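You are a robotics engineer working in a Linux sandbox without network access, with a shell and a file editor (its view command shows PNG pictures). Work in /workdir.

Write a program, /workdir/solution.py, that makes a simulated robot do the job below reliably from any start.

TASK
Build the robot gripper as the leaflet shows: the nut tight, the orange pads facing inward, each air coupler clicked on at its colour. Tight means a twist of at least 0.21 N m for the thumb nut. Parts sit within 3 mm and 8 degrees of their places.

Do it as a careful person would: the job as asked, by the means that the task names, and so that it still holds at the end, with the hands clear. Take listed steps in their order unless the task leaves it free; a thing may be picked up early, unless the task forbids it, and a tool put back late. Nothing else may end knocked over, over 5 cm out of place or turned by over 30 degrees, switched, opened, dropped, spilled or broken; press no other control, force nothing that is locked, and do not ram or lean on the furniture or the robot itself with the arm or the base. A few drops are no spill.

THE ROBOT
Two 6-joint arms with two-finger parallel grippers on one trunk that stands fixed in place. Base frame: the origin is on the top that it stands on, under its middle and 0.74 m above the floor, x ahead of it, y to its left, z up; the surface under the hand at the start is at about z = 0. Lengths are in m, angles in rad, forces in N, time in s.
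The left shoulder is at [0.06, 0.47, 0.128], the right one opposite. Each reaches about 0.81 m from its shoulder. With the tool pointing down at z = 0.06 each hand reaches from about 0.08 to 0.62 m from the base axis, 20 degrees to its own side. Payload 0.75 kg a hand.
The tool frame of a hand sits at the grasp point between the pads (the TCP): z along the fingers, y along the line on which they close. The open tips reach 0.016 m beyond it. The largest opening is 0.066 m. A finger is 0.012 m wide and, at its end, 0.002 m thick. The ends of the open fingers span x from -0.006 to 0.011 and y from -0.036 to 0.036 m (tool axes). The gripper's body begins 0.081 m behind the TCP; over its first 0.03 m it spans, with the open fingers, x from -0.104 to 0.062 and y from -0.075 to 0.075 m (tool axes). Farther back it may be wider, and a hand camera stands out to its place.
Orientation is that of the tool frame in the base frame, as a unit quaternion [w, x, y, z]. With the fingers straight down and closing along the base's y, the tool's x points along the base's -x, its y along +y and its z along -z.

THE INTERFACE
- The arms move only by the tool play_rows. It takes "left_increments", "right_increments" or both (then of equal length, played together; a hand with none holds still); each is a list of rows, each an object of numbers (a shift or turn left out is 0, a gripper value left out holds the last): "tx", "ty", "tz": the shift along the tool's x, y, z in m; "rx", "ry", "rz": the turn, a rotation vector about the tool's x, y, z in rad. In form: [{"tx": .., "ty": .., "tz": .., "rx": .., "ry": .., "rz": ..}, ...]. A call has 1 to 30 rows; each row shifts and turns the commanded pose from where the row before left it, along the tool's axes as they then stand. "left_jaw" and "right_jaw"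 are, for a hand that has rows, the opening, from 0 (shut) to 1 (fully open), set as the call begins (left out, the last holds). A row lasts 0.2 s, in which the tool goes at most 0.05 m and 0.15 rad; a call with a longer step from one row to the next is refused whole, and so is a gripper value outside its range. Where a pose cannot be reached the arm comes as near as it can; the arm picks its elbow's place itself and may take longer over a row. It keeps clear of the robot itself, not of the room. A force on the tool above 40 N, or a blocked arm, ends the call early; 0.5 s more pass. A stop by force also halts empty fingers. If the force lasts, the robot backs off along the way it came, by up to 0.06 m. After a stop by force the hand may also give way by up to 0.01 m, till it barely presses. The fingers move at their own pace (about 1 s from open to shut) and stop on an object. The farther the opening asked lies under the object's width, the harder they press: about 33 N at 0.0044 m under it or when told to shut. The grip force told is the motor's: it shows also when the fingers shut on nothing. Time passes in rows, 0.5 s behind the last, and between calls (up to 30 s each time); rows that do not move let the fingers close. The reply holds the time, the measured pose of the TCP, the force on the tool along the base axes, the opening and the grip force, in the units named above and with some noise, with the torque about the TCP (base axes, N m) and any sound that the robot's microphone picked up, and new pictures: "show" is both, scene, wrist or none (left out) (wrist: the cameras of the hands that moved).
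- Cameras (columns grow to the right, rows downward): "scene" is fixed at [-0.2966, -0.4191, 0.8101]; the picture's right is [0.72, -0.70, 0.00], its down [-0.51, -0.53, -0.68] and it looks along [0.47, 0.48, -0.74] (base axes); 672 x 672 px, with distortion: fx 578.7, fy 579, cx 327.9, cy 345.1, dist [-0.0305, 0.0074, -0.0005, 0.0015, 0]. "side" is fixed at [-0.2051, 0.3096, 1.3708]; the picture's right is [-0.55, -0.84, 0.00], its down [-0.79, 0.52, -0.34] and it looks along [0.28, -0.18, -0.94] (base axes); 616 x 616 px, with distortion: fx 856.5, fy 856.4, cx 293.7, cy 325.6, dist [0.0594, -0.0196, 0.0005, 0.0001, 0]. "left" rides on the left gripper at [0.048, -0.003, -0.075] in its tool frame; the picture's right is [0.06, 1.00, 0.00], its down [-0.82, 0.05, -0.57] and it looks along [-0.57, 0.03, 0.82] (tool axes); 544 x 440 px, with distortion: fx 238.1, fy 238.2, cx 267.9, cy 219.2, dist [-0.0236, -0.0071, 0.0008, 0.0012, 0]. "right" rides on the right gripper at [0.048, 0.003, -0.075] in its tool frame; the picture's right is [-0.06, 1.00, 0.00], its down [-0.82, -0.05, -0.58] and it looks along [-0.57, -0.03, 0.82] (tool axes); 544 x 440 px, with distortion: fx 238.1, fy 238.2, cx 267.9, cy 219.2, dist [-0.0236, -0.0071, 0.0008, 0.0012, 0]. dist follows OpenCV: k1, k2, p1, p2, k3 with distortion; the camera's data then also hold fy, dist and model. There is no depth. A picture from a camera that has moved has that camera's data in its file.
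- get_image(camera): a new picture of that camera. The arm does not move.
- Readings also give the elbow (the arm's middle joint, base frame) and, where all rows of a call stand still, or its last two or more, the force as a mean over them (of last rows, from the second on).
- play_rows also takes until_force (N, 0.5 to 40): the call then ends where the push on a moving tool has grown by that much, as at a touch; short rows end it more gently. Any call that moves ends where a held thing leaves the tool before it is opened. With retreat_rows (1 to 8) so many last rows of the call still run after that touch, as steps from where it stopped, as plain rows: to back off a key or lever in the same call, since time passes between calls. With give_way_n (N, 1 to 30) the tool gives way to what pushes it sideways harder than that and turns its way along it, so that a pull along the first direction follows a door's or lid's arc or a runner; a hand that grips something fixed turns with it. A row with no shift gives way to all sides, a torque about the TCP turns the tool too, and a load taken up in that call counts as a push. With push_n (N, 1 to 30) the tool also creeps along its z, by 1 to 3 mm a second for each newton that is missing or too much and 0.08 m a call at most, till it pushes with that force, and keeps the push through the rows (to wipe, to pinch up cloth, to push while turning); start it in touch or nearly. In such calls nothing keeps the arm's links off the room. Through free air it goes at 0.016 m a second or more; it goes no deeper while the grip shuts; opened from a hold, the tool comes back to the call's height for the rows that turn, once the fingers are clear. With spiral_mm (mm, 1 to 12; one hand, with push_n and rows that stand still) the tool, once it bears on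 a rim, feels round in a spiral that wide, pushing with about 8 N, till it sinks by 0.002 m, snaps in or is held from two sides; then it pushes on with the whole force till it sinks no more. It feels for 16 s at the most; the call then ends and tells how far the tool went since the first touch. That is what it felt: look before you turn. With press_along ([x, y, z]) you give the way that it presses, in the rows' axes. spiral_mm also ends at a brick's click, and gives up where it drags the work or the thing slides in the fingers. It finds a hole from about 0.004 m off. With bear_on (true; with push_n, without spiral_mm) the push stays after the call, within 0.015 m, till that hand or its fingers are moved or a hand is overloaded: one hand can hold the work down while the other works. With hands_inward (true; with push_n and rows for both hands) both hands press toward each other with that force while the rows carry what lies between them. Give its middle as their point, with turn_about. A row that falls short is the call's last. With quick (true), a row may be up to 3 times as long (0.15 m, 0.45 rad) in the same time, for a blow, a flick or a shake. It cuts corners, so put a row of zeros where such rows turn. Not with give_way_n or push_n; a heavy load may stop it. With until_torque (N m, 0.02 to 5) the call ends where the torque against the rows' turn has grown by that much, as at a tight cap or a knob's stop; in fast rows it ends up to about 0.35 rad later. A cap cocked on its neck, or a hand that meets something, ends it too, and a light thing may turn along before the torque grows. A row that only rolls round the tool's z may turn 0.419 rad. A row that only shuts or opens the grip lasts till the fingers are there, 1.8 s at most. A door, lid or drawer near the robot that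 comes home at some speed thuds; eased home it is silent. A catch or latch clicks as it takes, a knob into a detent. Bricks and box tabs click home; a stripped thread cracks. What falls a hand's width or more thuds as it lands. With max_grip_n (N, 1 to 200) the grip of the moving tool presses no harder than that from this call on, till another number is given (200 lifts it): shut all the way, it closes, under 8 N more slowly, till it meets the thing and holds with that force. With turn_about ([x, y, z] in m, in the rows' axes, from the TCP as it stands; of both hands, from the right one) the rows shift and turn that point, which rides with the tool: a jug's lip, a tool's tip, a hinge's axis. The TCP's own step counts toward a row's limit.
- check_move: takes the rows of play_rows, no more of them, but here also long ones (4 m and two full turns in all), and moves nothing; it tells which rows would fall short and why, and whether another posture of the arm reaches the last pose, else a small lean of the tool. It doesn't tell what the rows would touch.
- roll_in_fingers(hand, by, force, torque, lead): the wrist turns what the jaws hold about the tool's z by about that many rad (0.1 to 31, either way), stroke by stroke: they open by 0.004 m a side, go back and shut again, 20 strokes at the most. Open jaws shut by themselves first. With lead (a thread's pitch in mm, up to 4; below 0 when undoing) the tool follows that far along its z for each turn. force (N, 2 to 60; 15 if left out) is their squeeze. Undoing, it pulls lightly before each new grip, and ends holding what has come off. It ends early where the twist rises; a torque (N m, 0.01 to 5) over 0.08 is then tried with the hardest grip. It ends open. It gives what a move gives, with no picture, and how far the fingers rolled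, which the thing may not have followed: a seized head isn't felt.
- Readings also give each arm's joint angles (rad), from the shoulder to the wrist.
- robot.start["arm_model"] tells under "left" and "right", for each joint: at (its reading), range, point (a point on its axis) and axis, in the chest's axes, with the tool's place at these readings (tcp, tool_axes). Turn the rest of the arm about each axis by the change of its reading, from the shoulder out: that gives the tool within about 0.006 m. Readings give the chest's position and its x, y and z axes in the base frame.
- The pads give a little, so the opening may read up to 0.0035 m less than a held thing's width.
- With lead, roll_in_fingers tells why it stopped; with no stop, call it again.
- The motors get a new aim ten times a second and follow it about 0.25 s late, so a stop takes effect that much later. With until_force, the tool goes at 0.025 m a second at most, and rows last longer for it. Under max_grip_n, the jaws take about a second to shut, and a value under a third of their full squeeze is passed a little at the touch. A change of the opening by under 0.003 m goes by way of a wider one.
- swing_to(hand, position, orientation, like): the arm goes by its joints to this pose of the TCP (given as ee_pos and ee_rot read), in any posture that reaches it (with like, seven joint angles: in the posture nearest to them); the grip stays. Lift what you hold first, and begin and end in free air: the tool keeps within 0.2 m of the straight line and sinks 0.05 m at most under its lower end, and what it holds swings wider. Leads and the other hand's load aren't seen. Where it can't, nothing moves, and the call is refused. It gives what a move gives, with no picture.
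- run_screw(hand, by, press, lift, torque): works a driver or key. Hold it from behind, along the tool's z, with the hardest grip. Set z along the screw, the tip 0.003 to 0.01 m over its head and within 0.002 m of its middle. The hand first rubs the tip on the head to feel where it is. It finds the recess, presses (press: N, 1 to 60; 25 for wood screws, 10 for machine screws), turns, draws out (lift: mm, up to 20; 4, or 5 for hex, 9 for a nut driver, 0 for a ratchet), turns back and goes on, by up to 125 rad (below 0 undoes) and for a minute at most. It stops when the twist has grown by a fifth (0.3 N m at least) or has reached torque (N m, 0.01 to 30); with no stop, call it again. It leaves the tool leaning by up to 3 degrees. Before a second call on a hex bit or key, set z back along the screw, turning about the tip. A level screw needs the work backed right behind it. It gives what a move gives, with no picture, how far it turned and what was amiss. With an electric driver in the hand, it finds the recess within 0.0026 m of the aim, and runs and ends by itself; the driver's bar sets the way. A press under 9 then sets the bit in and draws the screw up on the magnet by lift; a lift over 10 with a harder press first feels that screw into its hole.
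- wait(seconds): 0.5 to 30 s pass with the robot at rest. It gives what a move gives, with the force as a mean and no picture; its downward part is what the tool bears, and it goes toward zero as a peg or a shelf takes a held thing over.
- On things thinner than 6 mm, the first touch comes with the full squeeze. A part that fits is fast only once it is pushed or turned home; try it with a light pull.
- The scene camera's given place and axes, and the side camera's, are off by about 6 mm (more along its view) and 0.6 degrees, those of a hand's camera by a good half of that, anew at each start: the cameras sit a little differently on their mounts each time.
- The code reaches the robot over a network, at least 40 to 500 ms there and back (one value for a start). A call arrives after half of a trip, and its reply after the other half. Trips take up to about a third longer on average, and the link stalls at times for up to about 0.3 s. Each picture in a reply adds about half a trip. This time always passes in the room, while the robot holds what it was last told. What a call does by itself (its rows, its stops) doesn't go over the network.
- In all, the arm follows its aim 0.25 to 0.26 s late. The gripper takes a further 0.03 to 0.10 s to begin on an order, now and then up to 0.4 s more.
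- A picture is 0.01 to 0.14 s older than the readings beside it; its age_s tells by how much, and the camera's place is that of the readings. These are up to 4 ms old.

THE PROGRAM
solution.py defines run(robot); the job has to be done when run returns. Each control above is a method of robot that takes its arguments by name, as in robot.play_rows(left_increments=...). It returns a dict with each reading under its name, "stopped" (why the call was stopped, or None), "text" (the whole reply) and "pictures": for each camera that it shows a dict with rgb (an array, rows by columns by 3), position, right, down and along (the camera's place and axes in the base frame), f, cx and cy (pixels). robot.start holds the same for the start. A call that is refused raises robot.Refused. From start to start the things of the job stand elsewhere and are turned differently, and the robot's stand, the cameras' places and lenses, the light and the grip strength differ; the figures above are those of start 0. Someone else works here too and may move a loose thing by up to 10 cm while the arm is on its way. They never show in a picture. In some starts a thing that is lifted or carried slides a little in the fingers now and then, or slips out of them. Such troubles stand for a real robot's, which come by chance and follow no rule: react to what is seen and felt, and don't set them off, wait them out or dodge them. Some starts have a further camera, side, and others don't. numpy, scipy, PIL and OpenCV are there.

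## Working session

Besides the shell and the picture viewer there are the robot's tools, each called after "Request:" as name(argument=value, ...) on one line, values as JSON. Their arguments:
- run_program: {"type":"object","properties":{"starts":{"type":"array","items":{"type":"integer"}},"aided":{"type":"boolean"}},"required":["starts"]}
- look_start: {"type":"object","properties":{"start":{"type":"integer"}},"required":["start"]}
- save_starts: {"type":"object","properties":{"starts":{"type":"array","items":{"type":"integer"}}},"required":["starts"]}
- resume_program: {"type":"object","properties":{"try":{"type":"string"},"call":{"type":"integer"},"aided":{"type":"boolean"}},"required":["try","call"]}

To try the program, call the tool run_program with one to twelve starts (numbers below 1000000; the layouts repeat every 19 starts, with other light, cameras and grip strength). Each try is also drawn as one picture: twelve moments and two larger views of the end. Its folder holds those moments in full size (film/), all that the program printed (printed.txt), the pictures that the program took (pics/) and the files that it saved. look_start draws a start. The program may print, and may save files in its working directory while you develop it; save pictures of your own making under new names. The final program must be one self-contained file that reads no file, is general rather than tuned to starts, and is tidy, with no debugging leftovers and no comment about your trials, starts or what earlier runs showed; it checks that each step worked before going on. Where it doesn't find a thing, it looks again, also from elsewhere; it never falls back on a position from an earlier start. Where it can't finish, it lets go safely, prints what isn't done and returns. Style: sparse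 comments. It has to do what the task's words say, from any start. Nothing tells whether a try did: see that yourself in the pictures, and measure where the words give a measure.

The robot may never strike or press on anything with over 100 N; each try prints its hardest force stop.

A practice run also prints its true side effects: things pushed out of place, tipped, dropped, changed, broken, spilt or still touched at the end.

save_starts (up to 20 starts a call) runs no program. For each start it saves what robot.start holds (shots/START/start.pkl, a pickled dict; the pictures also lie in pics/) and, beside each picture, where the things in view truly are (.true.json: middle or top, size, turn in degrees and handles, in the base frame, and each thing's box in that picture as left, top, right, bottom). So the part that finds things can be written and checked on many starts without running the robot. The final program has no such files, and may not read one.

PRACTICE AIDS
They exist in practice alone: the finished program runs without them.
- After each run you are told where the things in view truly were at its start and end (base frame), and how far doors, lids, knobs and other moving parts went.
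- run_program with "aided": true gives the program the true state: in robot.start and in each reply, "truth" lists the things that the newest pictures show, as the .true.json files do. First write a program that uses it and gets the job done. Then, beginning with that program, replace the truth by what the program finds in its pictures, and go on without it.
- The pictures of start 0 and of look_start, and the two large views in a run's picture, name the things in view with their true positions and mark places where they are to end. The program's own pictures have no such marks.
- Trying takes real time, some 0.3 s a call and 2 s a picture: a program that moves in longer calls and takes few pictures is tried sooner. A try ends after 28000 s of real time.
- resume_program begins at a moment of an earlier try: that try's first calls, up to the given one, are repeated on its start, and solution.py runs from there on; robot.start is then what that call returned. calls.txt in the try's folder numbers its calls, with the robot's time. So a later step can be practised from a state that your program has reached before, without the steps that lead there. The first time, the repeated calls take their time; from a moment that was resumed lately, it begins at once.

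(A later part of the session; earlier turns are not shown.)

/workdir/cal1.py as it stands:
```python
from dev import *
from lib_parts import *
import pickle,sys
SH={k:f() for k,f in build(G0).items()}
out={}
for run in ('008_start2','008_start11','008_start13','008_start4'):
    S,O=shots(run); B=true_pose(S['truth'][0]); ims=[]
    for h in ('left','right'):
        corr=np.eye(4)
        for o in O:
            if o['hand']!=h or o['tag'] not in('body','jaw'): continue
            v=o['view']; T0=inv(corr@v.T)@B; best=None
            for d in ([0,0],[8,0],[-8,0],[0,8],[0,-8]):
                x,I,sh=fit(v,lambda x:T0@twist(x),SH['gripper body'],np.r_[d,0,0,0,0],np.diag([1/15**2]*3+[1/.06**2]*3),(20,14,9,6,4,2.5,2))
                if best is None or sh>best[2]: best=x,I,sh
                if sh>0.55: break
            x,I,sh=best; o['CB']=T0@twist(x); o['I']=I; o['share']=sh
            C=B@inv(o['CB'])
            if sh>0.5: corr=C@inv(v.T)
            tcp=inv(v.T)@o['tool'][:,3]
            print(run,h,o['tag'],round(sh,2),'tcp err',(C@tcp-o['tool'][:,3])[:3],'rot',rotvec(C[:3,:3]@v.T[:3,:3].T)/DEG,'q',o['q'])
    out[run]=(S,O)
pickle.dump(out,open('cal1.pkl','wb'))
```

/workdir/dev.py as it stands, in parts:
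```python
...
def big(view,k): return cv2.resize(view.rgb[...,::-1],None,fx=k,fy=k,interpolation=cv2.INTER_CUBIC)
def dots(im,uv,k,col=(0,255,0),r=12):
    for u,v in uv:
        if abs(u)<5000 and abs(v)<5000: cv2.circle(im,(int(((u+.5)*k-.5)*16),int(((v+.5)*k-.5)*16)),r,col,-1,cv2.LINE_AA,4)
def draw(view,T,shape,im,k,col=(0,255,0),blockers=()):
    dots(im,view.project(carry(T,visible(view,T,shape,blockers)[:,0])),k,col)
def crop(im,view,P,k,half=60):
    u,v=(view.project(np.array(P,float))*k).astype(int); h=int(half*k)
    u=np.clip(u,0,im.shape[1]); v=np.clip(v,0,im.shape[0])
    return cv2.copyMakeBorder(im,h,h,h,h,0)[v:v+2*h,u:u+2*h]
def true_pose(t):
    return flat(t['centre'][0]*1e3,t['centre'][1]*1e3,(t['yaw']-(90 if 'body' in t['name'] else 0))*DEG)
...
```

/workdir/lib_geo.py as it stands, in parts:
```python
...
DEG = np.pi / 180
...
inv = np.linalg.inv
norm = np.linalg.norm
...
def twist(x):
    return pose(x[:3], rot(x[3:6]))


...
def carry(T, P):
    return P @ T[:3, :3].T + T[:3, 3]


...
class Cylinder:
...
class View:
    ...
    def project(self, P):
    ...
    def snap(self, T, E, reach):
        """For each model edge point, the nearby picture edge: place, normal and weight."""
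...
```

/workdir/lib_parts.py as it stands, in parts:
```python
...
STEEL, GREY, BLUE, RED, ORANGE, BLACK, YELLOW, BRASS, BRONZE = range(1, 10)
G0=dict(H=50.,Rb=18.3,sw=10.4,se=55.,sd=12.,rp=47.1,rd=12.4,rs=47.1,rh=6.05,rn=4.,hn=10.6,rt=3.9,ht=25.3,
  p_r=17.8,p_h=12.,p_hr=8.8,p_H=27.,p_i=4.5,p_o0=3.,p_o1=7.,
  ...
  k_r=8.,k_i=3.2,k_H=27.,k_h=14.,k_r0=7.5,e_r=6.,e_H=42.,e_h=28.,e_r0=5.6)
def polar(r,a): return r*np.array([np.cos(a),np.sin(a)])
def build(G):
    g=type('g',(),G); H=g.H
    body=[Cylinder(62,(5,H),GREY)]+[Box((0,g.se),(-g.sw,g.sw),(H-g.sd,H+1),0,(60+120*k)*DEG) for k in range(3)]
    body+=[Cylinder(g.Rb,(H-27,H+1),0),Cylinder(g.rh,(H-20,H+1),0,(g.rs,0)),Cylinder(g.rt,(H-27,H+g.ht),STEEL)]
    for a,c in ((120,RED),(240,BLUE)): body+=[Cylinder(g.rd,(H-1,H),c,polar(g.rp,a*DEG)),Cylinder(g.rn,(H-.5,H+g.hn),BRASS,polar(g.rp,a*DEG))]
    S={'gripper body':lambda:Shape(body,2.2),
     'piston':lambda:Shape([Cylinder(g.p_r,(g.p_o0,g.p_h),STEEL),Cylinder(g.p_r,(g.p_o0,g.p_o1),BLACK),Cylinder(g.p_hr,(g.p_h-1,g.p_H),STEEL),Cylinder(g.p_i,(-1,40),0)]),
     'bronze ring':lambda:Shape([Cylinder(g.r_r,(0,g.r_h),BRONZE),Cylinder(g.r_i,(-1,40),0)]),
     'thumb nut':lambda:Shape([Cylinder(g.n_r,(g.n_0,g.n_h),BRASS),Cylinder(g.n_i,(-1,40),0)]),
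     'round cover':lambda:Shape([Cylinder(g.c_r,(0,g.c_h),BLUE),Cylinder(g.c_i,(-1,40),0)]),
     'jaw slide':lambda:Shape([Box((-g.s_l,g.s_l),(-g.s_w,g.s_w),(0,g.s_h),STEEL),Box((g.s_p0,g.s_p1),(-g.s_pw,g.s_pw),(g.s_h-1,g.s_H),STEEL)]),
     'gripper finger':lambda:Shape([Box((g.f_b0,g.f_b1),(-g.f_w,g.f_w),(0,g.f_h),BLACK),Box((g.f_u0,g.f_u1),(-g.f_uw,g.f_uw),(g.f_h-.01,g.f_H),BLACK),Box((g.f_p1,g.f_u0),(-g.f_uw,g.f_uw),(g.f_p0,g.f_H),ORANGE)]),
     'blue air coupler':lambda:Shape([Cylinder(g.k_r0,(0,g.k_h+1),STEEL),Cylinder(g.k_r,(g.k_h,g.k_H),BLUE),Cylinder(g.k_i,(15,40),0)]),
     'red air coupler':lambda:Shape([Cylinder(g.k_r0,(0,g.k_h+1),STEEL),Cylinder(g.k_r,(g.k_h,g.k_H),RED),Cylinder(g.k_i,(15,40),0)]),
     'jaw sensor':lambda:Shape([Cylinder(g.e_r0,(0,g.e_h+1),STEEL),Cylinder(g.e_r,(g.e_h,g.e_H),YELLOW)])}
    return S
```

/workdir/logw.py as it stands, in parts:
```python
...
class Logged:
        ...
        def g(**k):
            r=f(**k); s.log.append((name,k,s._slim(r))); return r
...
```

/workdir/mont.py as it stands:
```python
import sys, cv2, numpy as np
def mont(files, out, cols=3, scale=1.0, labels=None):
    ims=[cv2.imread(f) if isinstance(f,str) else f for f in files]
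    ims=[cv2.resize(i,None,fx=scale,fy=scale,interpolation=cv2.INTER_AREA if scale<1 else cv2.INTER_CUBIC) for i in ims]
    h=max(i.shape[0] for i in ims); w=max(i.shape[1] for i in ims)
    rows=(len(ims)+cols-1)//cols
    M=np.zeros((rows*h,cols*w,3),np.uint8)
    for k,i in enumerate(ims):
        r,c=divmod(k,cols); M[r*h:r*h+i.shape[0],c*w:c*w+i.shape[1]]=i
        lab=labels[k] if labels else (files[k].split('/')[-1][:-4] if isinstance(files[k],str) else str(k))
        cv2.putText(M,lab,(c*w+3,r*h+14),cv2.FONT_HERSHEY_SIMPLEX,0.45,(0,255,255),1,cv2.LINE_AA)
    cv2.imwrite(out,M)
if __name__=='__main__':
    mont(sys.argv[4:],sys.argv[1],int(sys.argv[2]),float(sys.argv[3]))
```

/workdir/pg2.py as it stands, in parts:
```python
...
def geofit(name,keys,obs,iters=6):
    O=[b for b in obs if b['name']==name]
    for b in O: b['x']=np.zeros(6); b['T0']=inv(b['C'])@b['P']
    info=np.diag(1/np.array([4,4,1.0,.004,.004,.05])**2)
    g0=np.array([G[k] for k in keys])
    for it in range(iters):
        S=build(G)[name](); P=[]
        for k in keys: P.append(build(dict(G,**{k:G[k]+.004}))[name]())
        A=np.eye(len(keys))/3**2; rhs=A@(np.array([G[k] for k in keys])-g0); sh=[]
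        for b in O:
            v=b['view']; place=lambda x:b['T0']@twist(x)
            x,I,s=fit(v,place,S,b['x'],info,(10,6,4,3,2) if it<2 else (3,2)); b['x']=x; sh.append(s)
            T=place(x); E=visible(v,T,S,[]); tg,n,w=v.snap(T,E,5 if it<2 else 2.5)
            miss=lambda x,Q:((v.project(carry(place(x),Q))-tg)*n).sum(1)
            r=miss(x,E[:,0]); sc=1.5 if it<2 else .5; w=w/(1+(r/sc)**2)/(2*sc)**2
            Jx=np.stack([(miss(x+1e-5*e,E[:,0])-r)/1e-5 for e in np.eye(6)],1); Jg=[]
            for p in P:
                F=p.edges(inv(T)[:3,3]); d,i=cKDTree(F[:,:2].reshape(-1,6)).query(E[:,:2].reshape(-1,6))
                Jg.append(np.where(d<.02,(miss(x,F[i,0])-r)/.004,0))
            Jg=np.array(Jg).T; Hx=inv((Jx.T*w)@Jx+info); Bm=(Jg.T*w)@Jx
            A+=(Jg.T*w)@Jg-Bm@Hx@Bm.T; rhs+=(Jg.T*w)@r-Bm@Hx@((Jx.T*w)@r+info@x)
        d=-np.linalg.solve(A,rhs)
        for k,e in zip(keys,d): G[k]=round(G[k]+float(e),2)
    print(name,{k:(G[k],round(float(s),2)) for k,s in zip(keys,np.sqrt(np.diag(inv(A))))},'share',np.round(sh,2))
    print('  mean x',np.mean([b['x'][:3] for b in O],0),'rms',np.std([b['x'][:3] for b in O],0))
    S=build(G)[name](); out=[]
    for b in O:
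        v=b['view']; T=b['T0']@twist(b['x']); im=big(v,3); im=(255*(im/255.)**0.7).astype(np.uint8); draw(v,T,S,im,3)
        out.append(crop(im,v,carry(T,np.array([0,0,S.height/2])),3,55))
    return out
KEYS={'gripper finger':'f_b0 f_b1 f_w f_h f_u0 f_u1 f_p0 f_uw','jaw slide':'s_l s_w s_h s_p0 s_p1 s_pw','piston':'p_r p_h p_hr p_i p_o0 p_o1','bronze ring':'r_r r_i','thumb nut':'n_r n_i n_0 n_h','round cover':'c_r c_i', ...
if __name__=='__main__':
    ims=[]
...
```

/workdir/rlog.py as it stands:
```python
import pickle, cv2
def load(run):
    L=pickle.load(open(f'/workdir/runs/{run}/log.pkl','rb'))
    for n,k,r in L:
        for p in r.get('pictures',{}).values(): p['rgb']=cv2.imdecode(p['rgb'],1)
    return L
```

View /workdir/v/a.png

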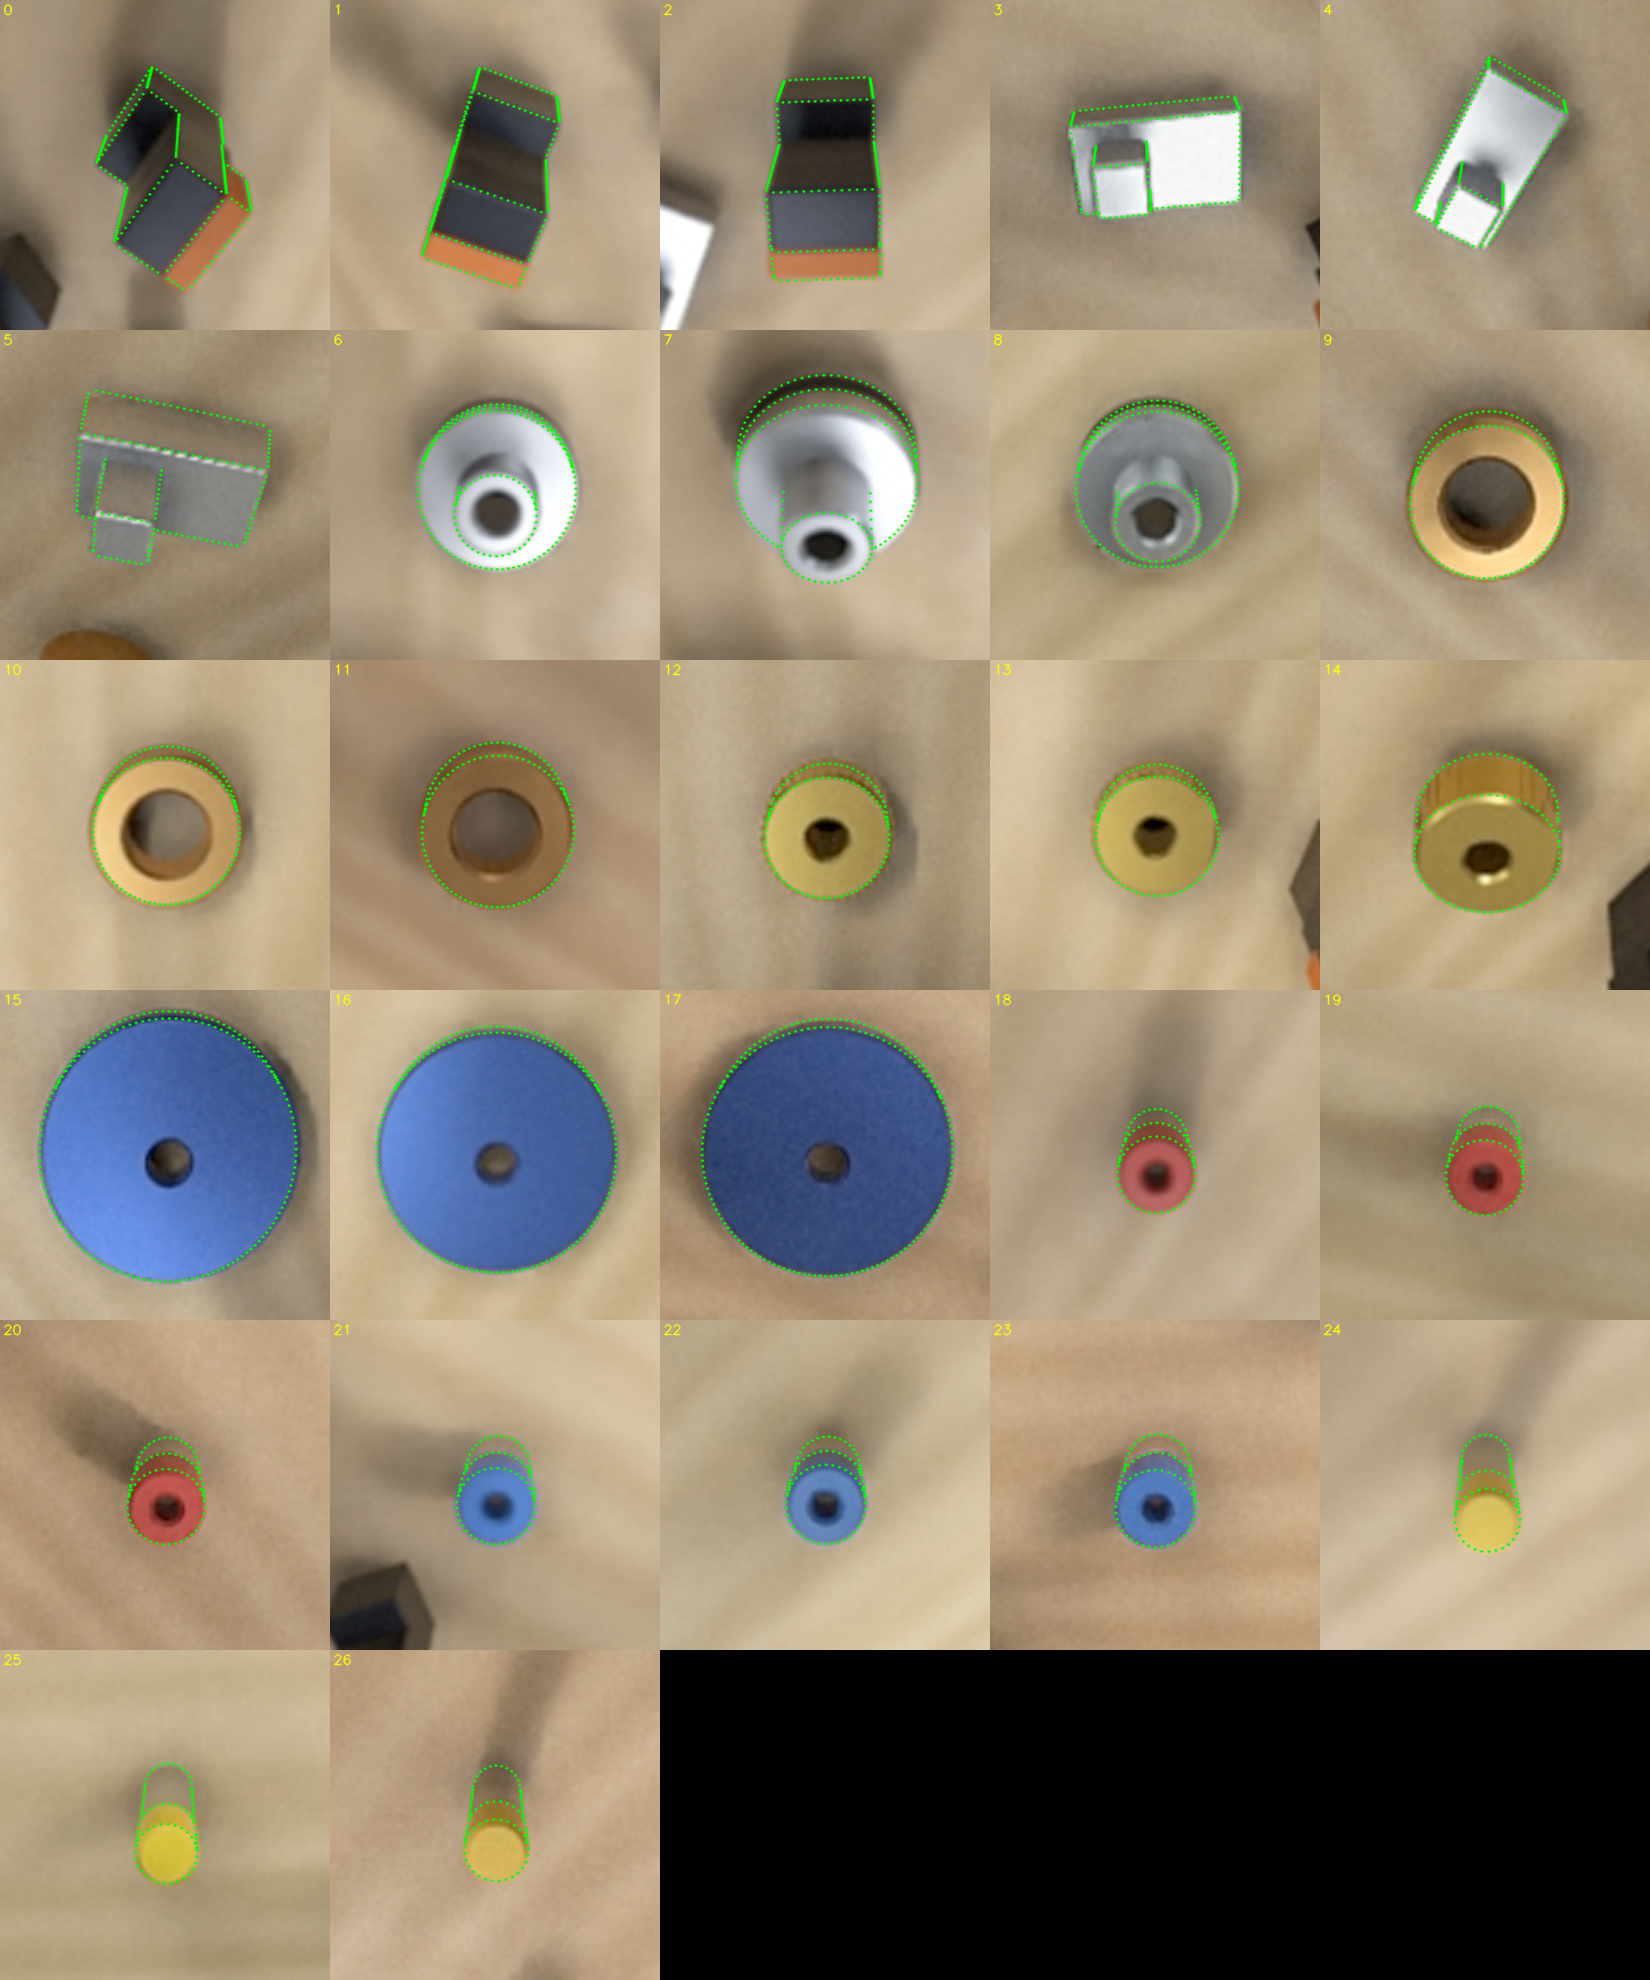

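```bash
cd /workdir && python3 - <<'E'
s=open('lib_parts.py').read()
s=s.replace("H+1)","H)").replace("Cylinder(g.p_i,(-1,40),0)","Cylinder(g.p_i,(-1,g.p_H),0)").replace("Cylinder(g.r_i,(-1,40),0)","Cylinder(g.r_i,(-1,g.r_h),0)").replace("Cylinder(g.n_i,(-1,40),0)","Cylinder(g.n_i,(-1,g.n_h),0)").replace("Cylinder(g.c_i,(-1,40),0)","Cylinder(g.c_i,(-1,g.c_h),0)").replace("(15,40)","(15,g.k_H)")
s=s.replace("Cylinder(62,(5,H),GREY)","Cylinder(g.R,(5,H),GREY)").replace("G0=dict(H=50.,","G0=dict(R=62.,H=50.,")
open('lib_parts.py','w').write(s)
E
python3 pg2.py 2 piston 'bronze ring' 'thumb nut' 'round cover' 'red air coupler' 2>&1 | cut -c1-200
cat > pg3.py <<'E'
from pg2 import *
from cal2 import campose
D=pickle.load(open('cal2.pkl','rb')); ob=[]
for run,(S,O) in D.items():
    B=true_pose(S['truth'][0])
    for o in O:
        if o['tag']=='body' and o.get('share',0)>.55: ob.append(dict(name='gripper body',view=o['view'],C=B@inv(o['CB']),P=B))
import pg2
ims=geofit('gripper body','Rb sw se rp rd rs rh rn hn rt ht sd'.split(),ob[::2],4)
json.dump(G,open('G.json','w'))
S=build(G)['gripper body'](); ims=[]
for b in ob[::2][:28:5]:
    v=b['view']; T=b['T0']@twist(b['x']); im=big(v,2); im=(255*(im/255.)**0.7).astype(np.uint8); draw(v,T,S,im,2)
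    ims.append(crop(im,v,carry(T,np.array([0,0,45])),2,140))
mont(ims,'v/b.png',3)
E
sed -i 's/info=np.diag(1\/np.array(\[4,4,1.0,.004,.004,.05\])\*\*2)/info=np.diag(1\/np.array([4,4,1.0,.004,.004,.05] if "body" not in name else [5,5,5,.05,.05,.05])**2)/' pg2.py; python3 pg3.py; python3 -c "
import json
for t in json.load(open('shots/0/pics/000_scene.true.json'))['things']: print(t)" | cut -c1-220 | head -20
```

```text
piston {'p_r': (17.43, 0.07), 'p_h': (12.48, 0.19), 'p_hr': (8.44, 0.06), 'p_i': (4.63, 0.08), 'p_o0': (4.7, 0.25), 'p_o1': (8.33, 0.24)} share [0.76 0.69 0.65 0.68 0.77 0.81]
  mean x [ 0.29 -0.27  0.04] rms [0.94 1.09 0.67]
bronze ring {'r_r': (17.0, 0.07), 'r_i': (10.64, 0.07)} share [0.82 0.84 0.64 0.63]
  mean x [ 1.36 -0.69  0.12] rms [0.54 1.41 2.06]
thumb nut {'n_r': (13.63, 0.17), 'n_i': (4.51, 0.1), 'n_0': (7.46, 1.82), 'n_h': (17.72, 1.67)} share [0.72 0.67 0.79 0.75 0.66]
  mean x [-0.17 -0.9   0.06] rms [0.62 1.7  1.18]
round cover {'c_r': (27.8, 0.09), 'c_i': (5.0, 0.08)} share [0.86 0.87 0.81 0.75 0.89]
  mean x [-0.33  0.59 -0.19] rms [1.59 0.54 1.04]
red air coupler {'k_r': (8.06, 0.06), 'k_i': (3.0, 0.1), 'k_h': (15.9, 0.65), 'k_r0': (7.36, 0.15)} share [0.68 0.74 0.67 0.68]
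  mean x [-0.34 -0.02  0.07] rms [2.38 2.77 0.27]
gripper body {'Rb': (18.32, 0.03), 'sw': (10.41, 0.01), 'se': (55.01, 0.03), 'rp': (47.13, 0.02), 'rd': (12.39, 0.02), 'rs': (47.04, 0.04), 'rh': (6.12, 0.03), 'rn': (3.78, 0.02), 'hn': (10.66, 0.08), 'rt': (3.8, 0.03), 'ht': (24.91, 0.13), 'sd': (12.0, 3.0)} share [0.82 0.78 0.85 0.78 0.8  0.82 0.8  0.84 0.8  0.83 0.83 0.84 0.84 0.82 0.8  0.79 0.84 0.77 0.86 0.86 0.84 0.87 0.85 0.88 0.87 0.81 0.79 0.8 ]
  mean x [ 0.01  0.02 -0.04] rms [0.06 0.08 0.07]
{'name': 'gripper body', 'centre': [0.146, -0.003, 0.038], 'size': [0.124, 0.124, 0.076], 'yaw': 127.0, 'tilt': 0, 'foot_top_z': [0.0, 0.076], 'box': [310, 350, 383, 423]}
{'name': 'piston', 'centre': [0.471, 0.27, 0.014], 'size': [0.036, 0.036, 0.027], 'yaw': 48.0, 'tilt': 0, 'foot_top_z': [0.0, 0.027], 'box': [352, 233, 369, 250]}
{'name': 'bronze ring', 'centre': [0.292, 0.404, 0.007], 'size': [0.036, 0.036, 0.013], 'yaw': 103.0, 'tilt': 0, 'foot_top_z': [0.0, 0.013], 'box': [252, 245, 269, 258]}
{'name': 'jaw slide', 'centre': [0.297, -0.081, 0.013], 'size': [0.036, 0.02, 0.026], 'yaw': 131.0, 'tilt': 0, 'foot_top_z': [0.0, 0.026], 'box': [426, 362, 447, 378]}
{'name': 'gripper finger', 'centre': [0.38, 0.114, 0.026], 'size': [0.025, 0.02, 0.052], 'yaw': -41.0, 'tilt': 0, 'foot_top_z': [0.0, 0.053], 'box': [380, 276, 394, 302]}
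{'name': 'jaw slide', 'centre': [0.272, 0.259, 0.013], 'size': [0.036, 0.02, 0.026], 'yaw': 38.0, 'tilt': 0, 'foot_top_z': [0.0, 0.026], 'box': [292, 276, 304, 295]}
{'name': 'gripper finger', 'centre': [0.296, -0.276, 0.026], 'size': [0.025, 0.02, 0.052], 'yaw': -144.0, 'tilt': 0, 'foot_top_z': [0.0, 0.053], 'box': [522, 413, 543, 445]}
{'name': 'jaw slide', 'centre': [0.366, -0.067, 0.013], 'size': [0.036, 0.02, 0.026], 'yaw': 179.0, 'tilt': 0, 'foot_top_z': [0.0, 0.026], 'box': [442, 338, 463, 357]}
{'name': 'gripper finger', 'centre': [0.209, -0.245, 0.026], 'size': [0.025, 0.02, 0.052], 'yaw': -82.0, 'tilt': 0, 'foot_top_z': [0.0, 0.053], 'box': [475, 433, 494, 468]}
{'name': 'round cover', 'centre': [0.059, 0.137, 0.005], 'size': [0.056, 0.056, 0.01], 'yaw': 64.0, 'tilt': 0, 'foot_top_z': [0.0, 0.01], 'box': [257, 364, 272, 382]}
{'name': 'jaw sensor', 'centre': [0.324, -0.231, 0.021], 'size': [0.012, 0.012, 0.042], 'yaw': -15.0, 'tilt': 0, 'foot_top_z': [0.0, 0.042], 'box': [511, 395, 525, 416]}
{'name': 'thumb nut', 'centre': [0.339, -0.016, 0.009], 'size': [0.028, 0.028, 0.017], 'yaw': 171.0, 'tilt': 0, 'foot_top_z': [0.0, 0.017], 'box': [415, 331, 431, 346]}
{'name': 'blue air coupler', 'centre': [0.286, -0.234, 0.014], 'size': [0.016, 0.016, 0.027], 'yaw': 113.0, 'tilt': 0, 'foot_top_z': [0.0, 0.027], 'box': [499, 414, 512, 431]}
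{'name': 'red air coupler', 'centre': [0.388, -0.281, 0.014], 'size': [0.016, 0.016, 0.027], 'yaw': -67.0, 'tilt': 0, 'foot_top_z': [0.0, 0.027], 'box': [555, 395, 570, 411]}
{'name': 'gripper leaflet', 'centre': [0.557, -0.035, 0.133], 'size': [0.42, 0.193, 0.265], 'yaw': -100.0, 'tilt': 0, 'foot_top_z': [0.0, 0.265], 'box': [396, 123, 633, 377]}
{'name': 'parts bin', 'centre': [0.585, -0.52, 0.063], 'size': [0.15, 0.235, 0.125], 'yaw': -90.0, 'tilt': 0, 'foot_top_z': [0.0, 0.125], 'handles': [[0.47, -0.52, 0.065]]}
```

View /workdir/v/b.png

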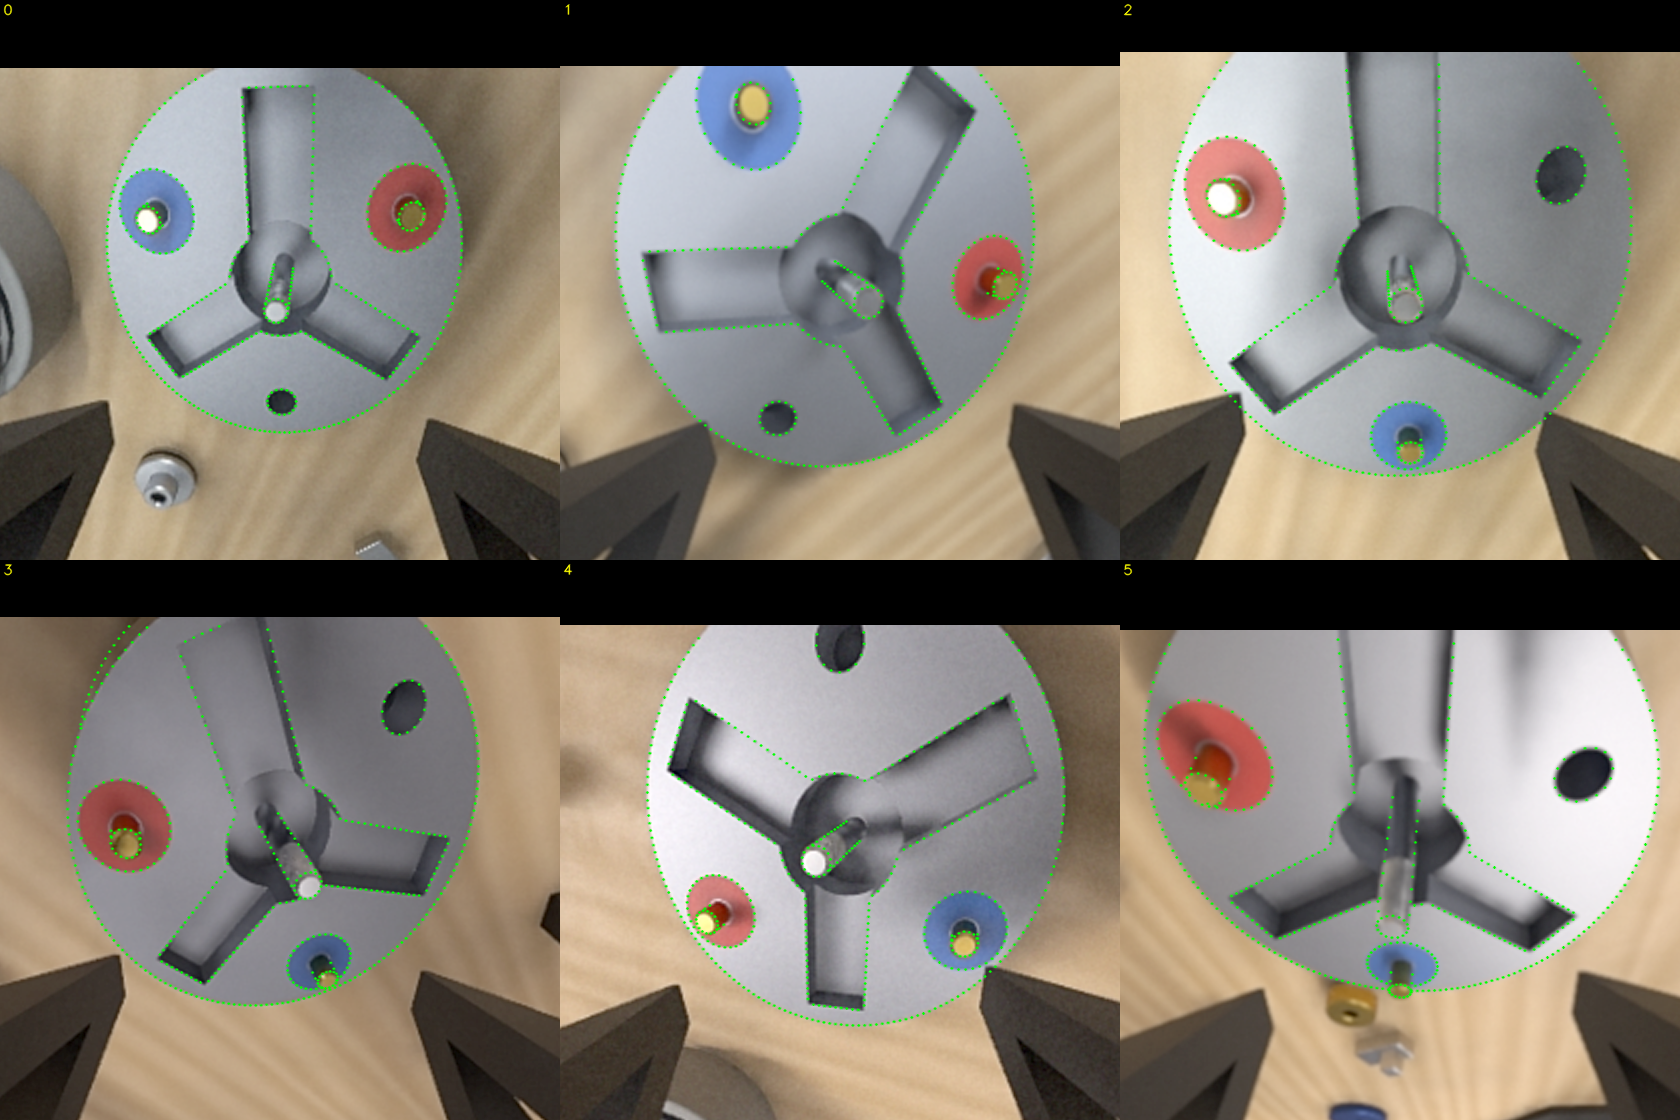

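```bash
cd /workdir && python3 - <<'E'
import json
G=json.load(open('G.json')); G.update(H=51.,ht=25.,n_h=17.,n_0=6.5); json.dump(G,open('G.json','w'))
s=open('lib_parts.py').read()
s=s.replace("def polar","import json as _j\nG0.update(_j.load(open('/workdir/G.json')))\ndef polar")
open('lib_parts.py','w').write(s)
print(G)
E
python3 cal1.py > /dev/null; python3 cal2.py
cat > t1.py <<'E'
from dev import *
import pickle
D=pickle.load(open('cal2.pkl','rb')); ims=[];lab=[]
for run in ('008_start2',):
  S,O=D[run]
  for o in O:
    if o['tag']=='jaw' and o['hand']=='left':
        im=big(o['view'],1.6); ims.append((255*(im/255.)**0.55).astype(np.uint8)); lab.append('%.1f'%o['w'])
mont(ims,'v/a.png',2,1,lab)
E
python3 t1.py
```

```text
{'R': 62.0, 'H': 51.0, 'Rb': 18.32, 'sw': 10.41, 'se': 55.01, 'sd': 12.0, 'rp': 47.13, 'rd': 12.39, 'rs': 47.04, 'rh': 6.12, 'rn': 3.78, 'hn': 10.66, 'rt': 3.8, 'ht': 25.0, 'p_r': 17.43, 'p_h': 12.48, 'p_hr': 8.44, 'p_H': 27.0, 'p_i': 4.63, 'p_o0': 4.7, 'p_o1': 8.33, 'r_r': 17.0, 'r_i': 10.64, 'r_h': 13.0, 'n_r': 13.63, 'n_i': 4.51, 'n_h': 17.0, 'n_0': 6.5, 'c_r': 27.8, 'c_i': 5.0, 'c_h': 10.0, 's_l': 17.49, 's_w': 9.44, 's_h': 12.14, 's_p0': 1.97, 's_p1': 12.6, 's_pw': 5.16, 's_H': 26.0, 'f_b0': -7.46, 'f_b1': 12.04, 'f_w': 9.62, 'f_h': 22.24, 'f_u0': -6.91, 'f_u1': 3.98, 'f_u2': 21.0, 'f_H': 52.5, 'f_p1': -12.5, 'f_p0': 34.45, 'f_uw': 9.65, 'f_pw': 9.0, 'k_r': 8.06, 'k_i': 3.0, 'k_H': 27.0, 'k_h': 15.9, 'k_r0': 7.36, 'e_r': 5.94, 'e_H': 42.0, 'e_h': 30.28, 'e_r0': 5.6}
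008_start2 left off [-1.69 -0.86  0.09  3.36  2.04  0.77] mount [ 0.85  0.25 -0.98] [-0.04  0.03 -0.07] flex [ 0.04 -0.06  0.01]
    rms [0.29 0.16 0.13 0.11 0.14 0.06] 7
008_start2 right off [ 0.96  0.26 -0.27 -1.51 -0.46  0.01] mount [ 0.79  1.61 -6.02] [ 0.3  -0.18 -0.14] flex [-0.   -0.06  0.3 ]
    rms [0.19 0.18 0.08 0.1  0.1  0.05] 7
008_start11 left off [ 0.66  0.43 -0.17 -1.54 -0.19  0.17] mount [ 1.06  1.07 -6.93] [ 0.28 -0.04 -0.07] flex [-0.01 -0.08  0.19]
    rms [0.16 0.19 0.13 0.12 0.12 0.03] 7
008_start11 right off [ 1.36 -0.12  0.35 -1.39 -2.4   0.82] mount [-1.92  2.83 -5.74] [-0.18 -0.24 -0.04] flex [ 0.03 -0.04  0.11]
    rms [0.15 0.2  0.07 0.12 0.15 0.06] 7
008_start13 left off [ 0.21 -0.2   0.09 -0.16  0.17  4.31] mount [-0.99  0.45 -7.36] [-0.26  0.39  0.04] flex [ 0.01 -0.06 -0.14]
    rms [0.15 0.12 0.04 0.08 0.11 0.03] 7
008_start13 right off [ 1.04  0.74 -0.52 -2.38  0.14  1.76] mount [ 0.   -0.76 -5.9 ] [-0.34 -0.15  0.03] flex [-0.01 -0.1   0.13]
    rms [0.2  0.18 0.09 0.1  0.09 0.04] 7
008_start4 left off [ 0.49 -0.14  0.32 -0.63 -0.81 -2.76] mount [-0.1   1.93 -0.82] [-0.12 -0.41 -0.07] flex [ 0.03 -0.04 -0.01]
    rms [0.12 0.22 0.14 0.07 0.1  0.04] 7
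008_start4 right off [ 2.4   1.85 -0.93 -5.49 -1.22  1.6 ] mount [-0.82  1.22 -5.37] [-0.03 -0.43 -0.14] flex [-0.04 -0.08  0.07]
    rms [0.35 0.27 0.11 0.18 0.19 0.11] 7
```

View /workdir/v/a.png

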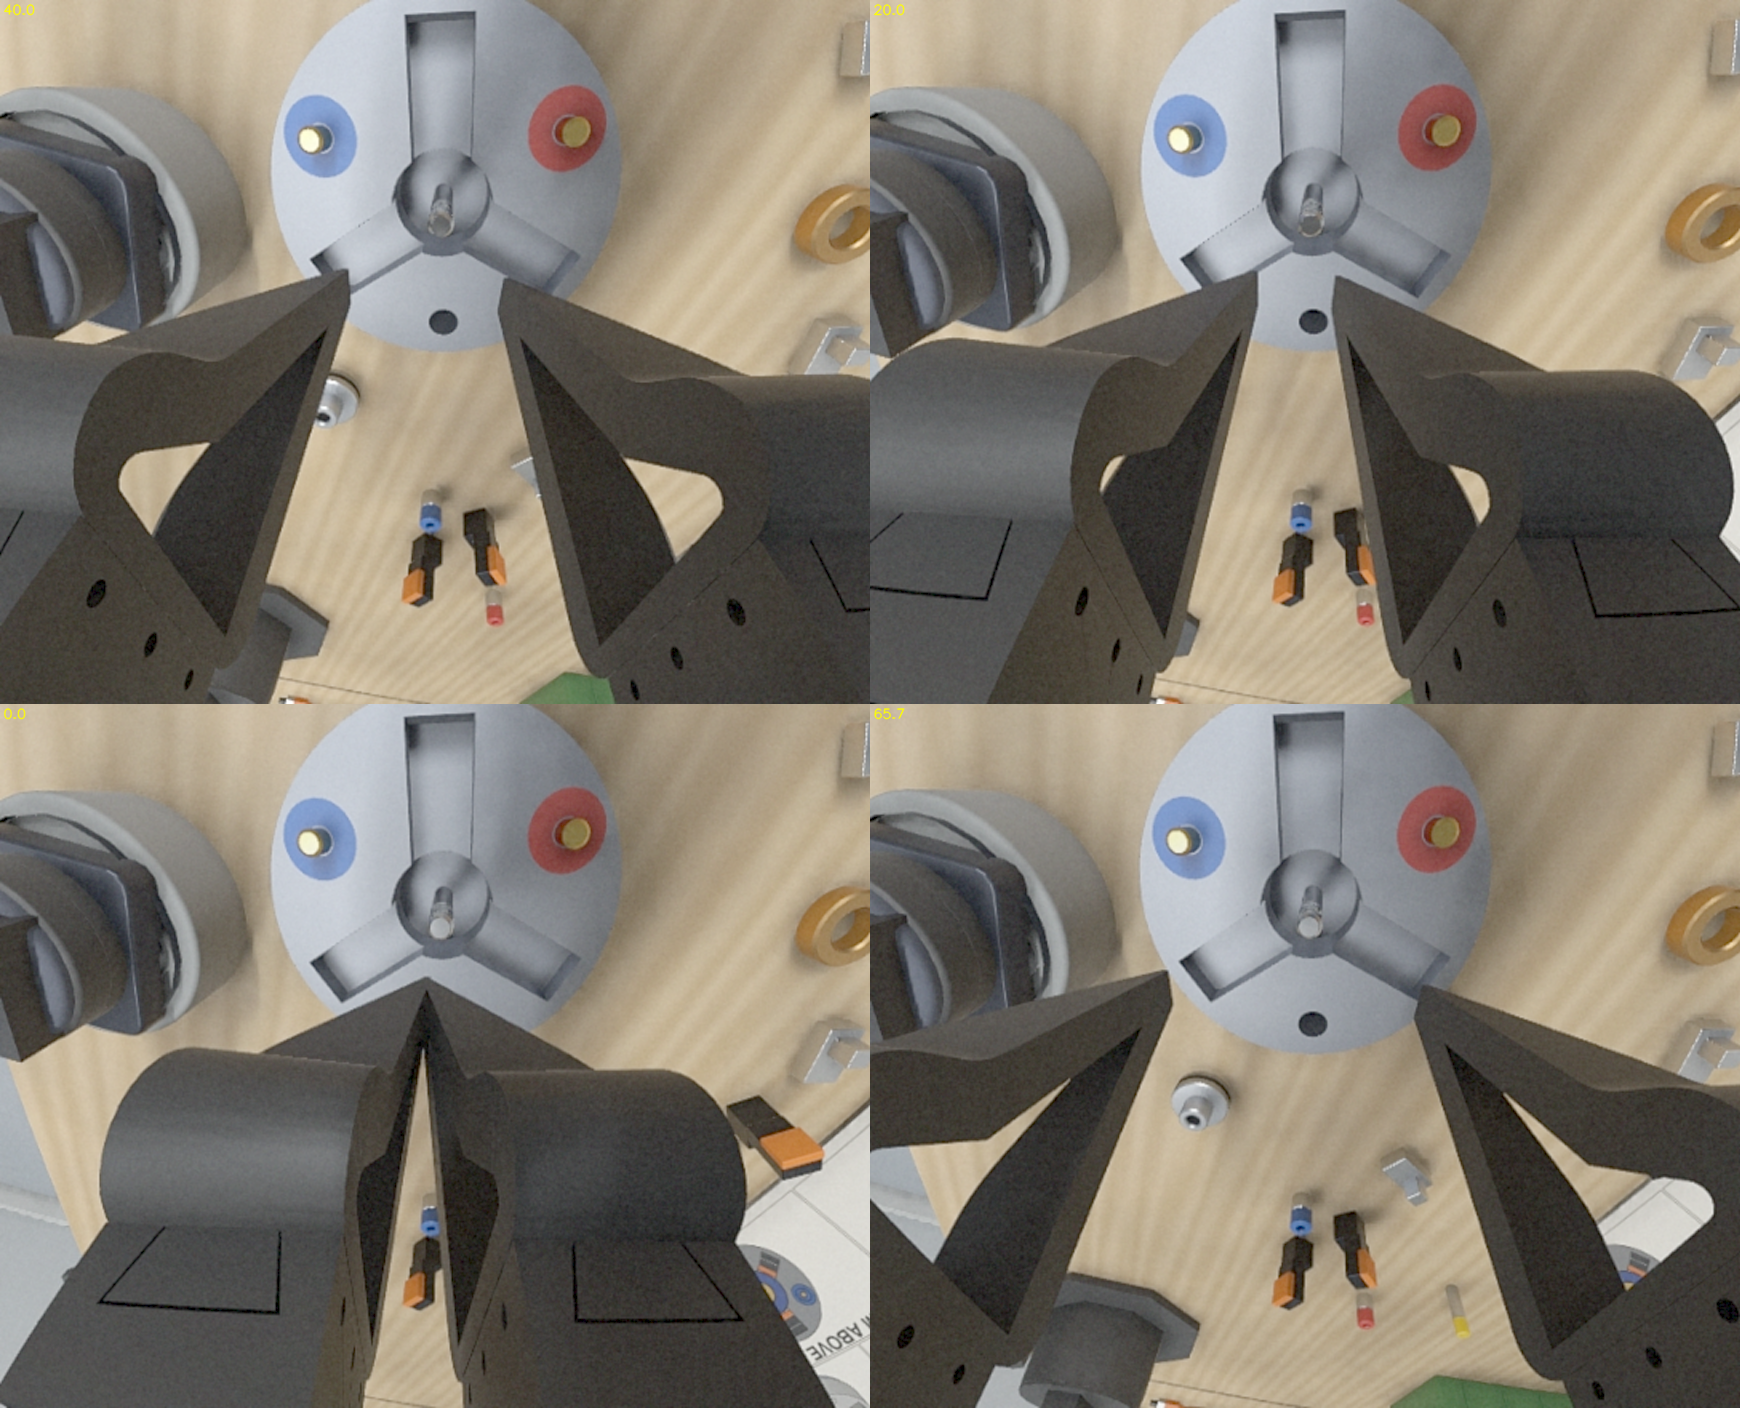

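```bash
cd /workdir && cat > ft1.py <<'E'
from dev import *
import pickle
from scipy.optimize import least_squares
D=pickle.load(open('cal2.pkl','rb'))
# lines in finger coords (x,t,z): A outer edge, B tip, C inner far edge, D inner near edge
def lines(p):
    A=np.array([[p[0],p[1],15.],[p[2],p[3],-10.]]); B=np.array([[-4,p[4],p[5]],[4,p[4],p[5]]]); C=np.array([[p[6],p[7],14.],[p[8],p[9],-25.]])
    return [(A,14),(B,8),(C,20)]
def edges(p,w):
    out=[]
    for s in (-1,1):
        for L,n in lines(p):
            L=L*[1,s,1]+[0,s*w/2,0]; t=(L[1]-L[0])/norm(L[1]-L[0])
            out+=[[L[0]+(L[1]-L[0])*u,t,t] for u in np.linspace(0.02,1,n)]
    return np.array(out)
p=np.array([6.3,1.5,12,16, 0,16, -6,0,-8,1.0])
G=[]
for run,(S,O) in D.items():
    for h in ('left','right'):
        J=[o for o in O if o['hand']==h and o['tag']=='jaw' and o['w']>10]
        M=inv(J[0]['tool'])@J[0]['view'].T
        G.append(dict(J=J,M=M,th=S['th_'+h],x=S['th_'+h][6:12].copy(),lab=run+h))
def show():
    ims=[]
    for g in G[:6]:
        o=g['J'][0]; im=big(o['view'],3); im=(255*(im/255.)**0.6).astype(np.uint8)
        dots(im,o['view'].project(carry(inv(g['M']@twist(g['x'])),edges(p,o['w'])[:,0])),3)
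        ims.append(im[420:900,400:1250])
    mont(ims,'v/a.png',2,1)
if __name__=='__main__':
  for reach in (14,10,7,5,3,2,2):
    T=[[o['view'].snap(inv(g['M']@twist(g['x'])),edges(p,o['w']),reach) for o in g['J']] for g in G]
    def res(z):
        r=[(z[:10]-np.array([6.3,1.5,12,16, 0,16, -6,0,-8,1.0]))/[3,3,5,5,.05,.05,3,3,5,5]]
        for i,g in enumerate(G):
            x=z[10+6*i:16+6*i]; r.append(x/[4,4,4,.006,.006,.006])
            for o,(tg,n,w) in zip(g['J'],T[i]):
                r.append(np.sqrt(w)*((o['view'].project(carry(inv(g['M']@twist(x)),edges(z[:10],o['w'])[:,0]))-tg)*n).sum(1)/max(.4,reach*.2))
        return np.concatenate(r)
    z=least_squares(res,np.r_[p,np.concatenate([g['x'] for g in G])],loss='cauchy',max_nfev=6,x_scale=np.r_[[1]*10,[1,1,1,.01,.01,.01]*8]).x
    p=z[:10]
    for i,g in enumerate(G): g['x']=z[10+6*i:16+6*i]
  print(p,np.median(np.abs(res(z)))*.4)
  for g in G: print(g['lab'],g['x'][:3],g['x'][3:]/DEG,'| body',g['th'][6:9],g['th'][9:12]/DEG)
  show(); pickle.dump((p,[(g['lab'],g['x']) for g in G]),open('ft1.pkl','wb'))
E
time python3 ft1.py
```

```text
[  7.32   2.24  12.25  13.3   -0.02  16.    -3.36   0.13 -17.77   4.15] 0.08101767241605384
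008_start2left [ 0.54  2.13 -0.37] [0.16 0.21 0.01] | body [ 0.85  0.25 -0.98] [-0.04  0.03 -0.07]
008_start2right [ 2.17  2.54 -4.72] [ 0.44 -0.42  0.04] | body [ 0.79  1.61 -6.02] [ 0.3  -0.18 -0.14]
008_start11left [ 1.07  1.55 -4.84] [ 0.5   0.36 -0.29] | body [ 1.06  1.07 -6.93] [ 0.28 -0.04 -0.07]
008_start11right [-2.28  3.4  -5.4 ] [-0.13 -0.53  0.11] | body [-1.92  2.83 -5.74] [-0.18 -0.24 -0.04]
008_start13left [-1.31  1.12 -7.04] [-0.19  0.37  0.3 ] | body [-0.99  0.45 -7.36] [-0.26  0.39  0.04]
008_start13right [-0.13  1.39 -5.46] [-0.19 -0.51  0.1 ] | body [ 0.   -0.76 -5.9 ] [-0.34 -0.15  0.03]
008_start4left [-0.67  2.26  0.2 ] [-0.03 -0.14 -0.08] | body [-0.1   1.93 -0.82] [-0.12 -0.41 -0.07]
008_start4right [-0.9   0.92 -1.68] [ 0.05 -0.55 -0.36] | body [-0.82  1.22 -5.37] [-0.03 -0.43 -0.14]
real	0m31.717s
user	0m26.808s
sys	0m0.794s
```

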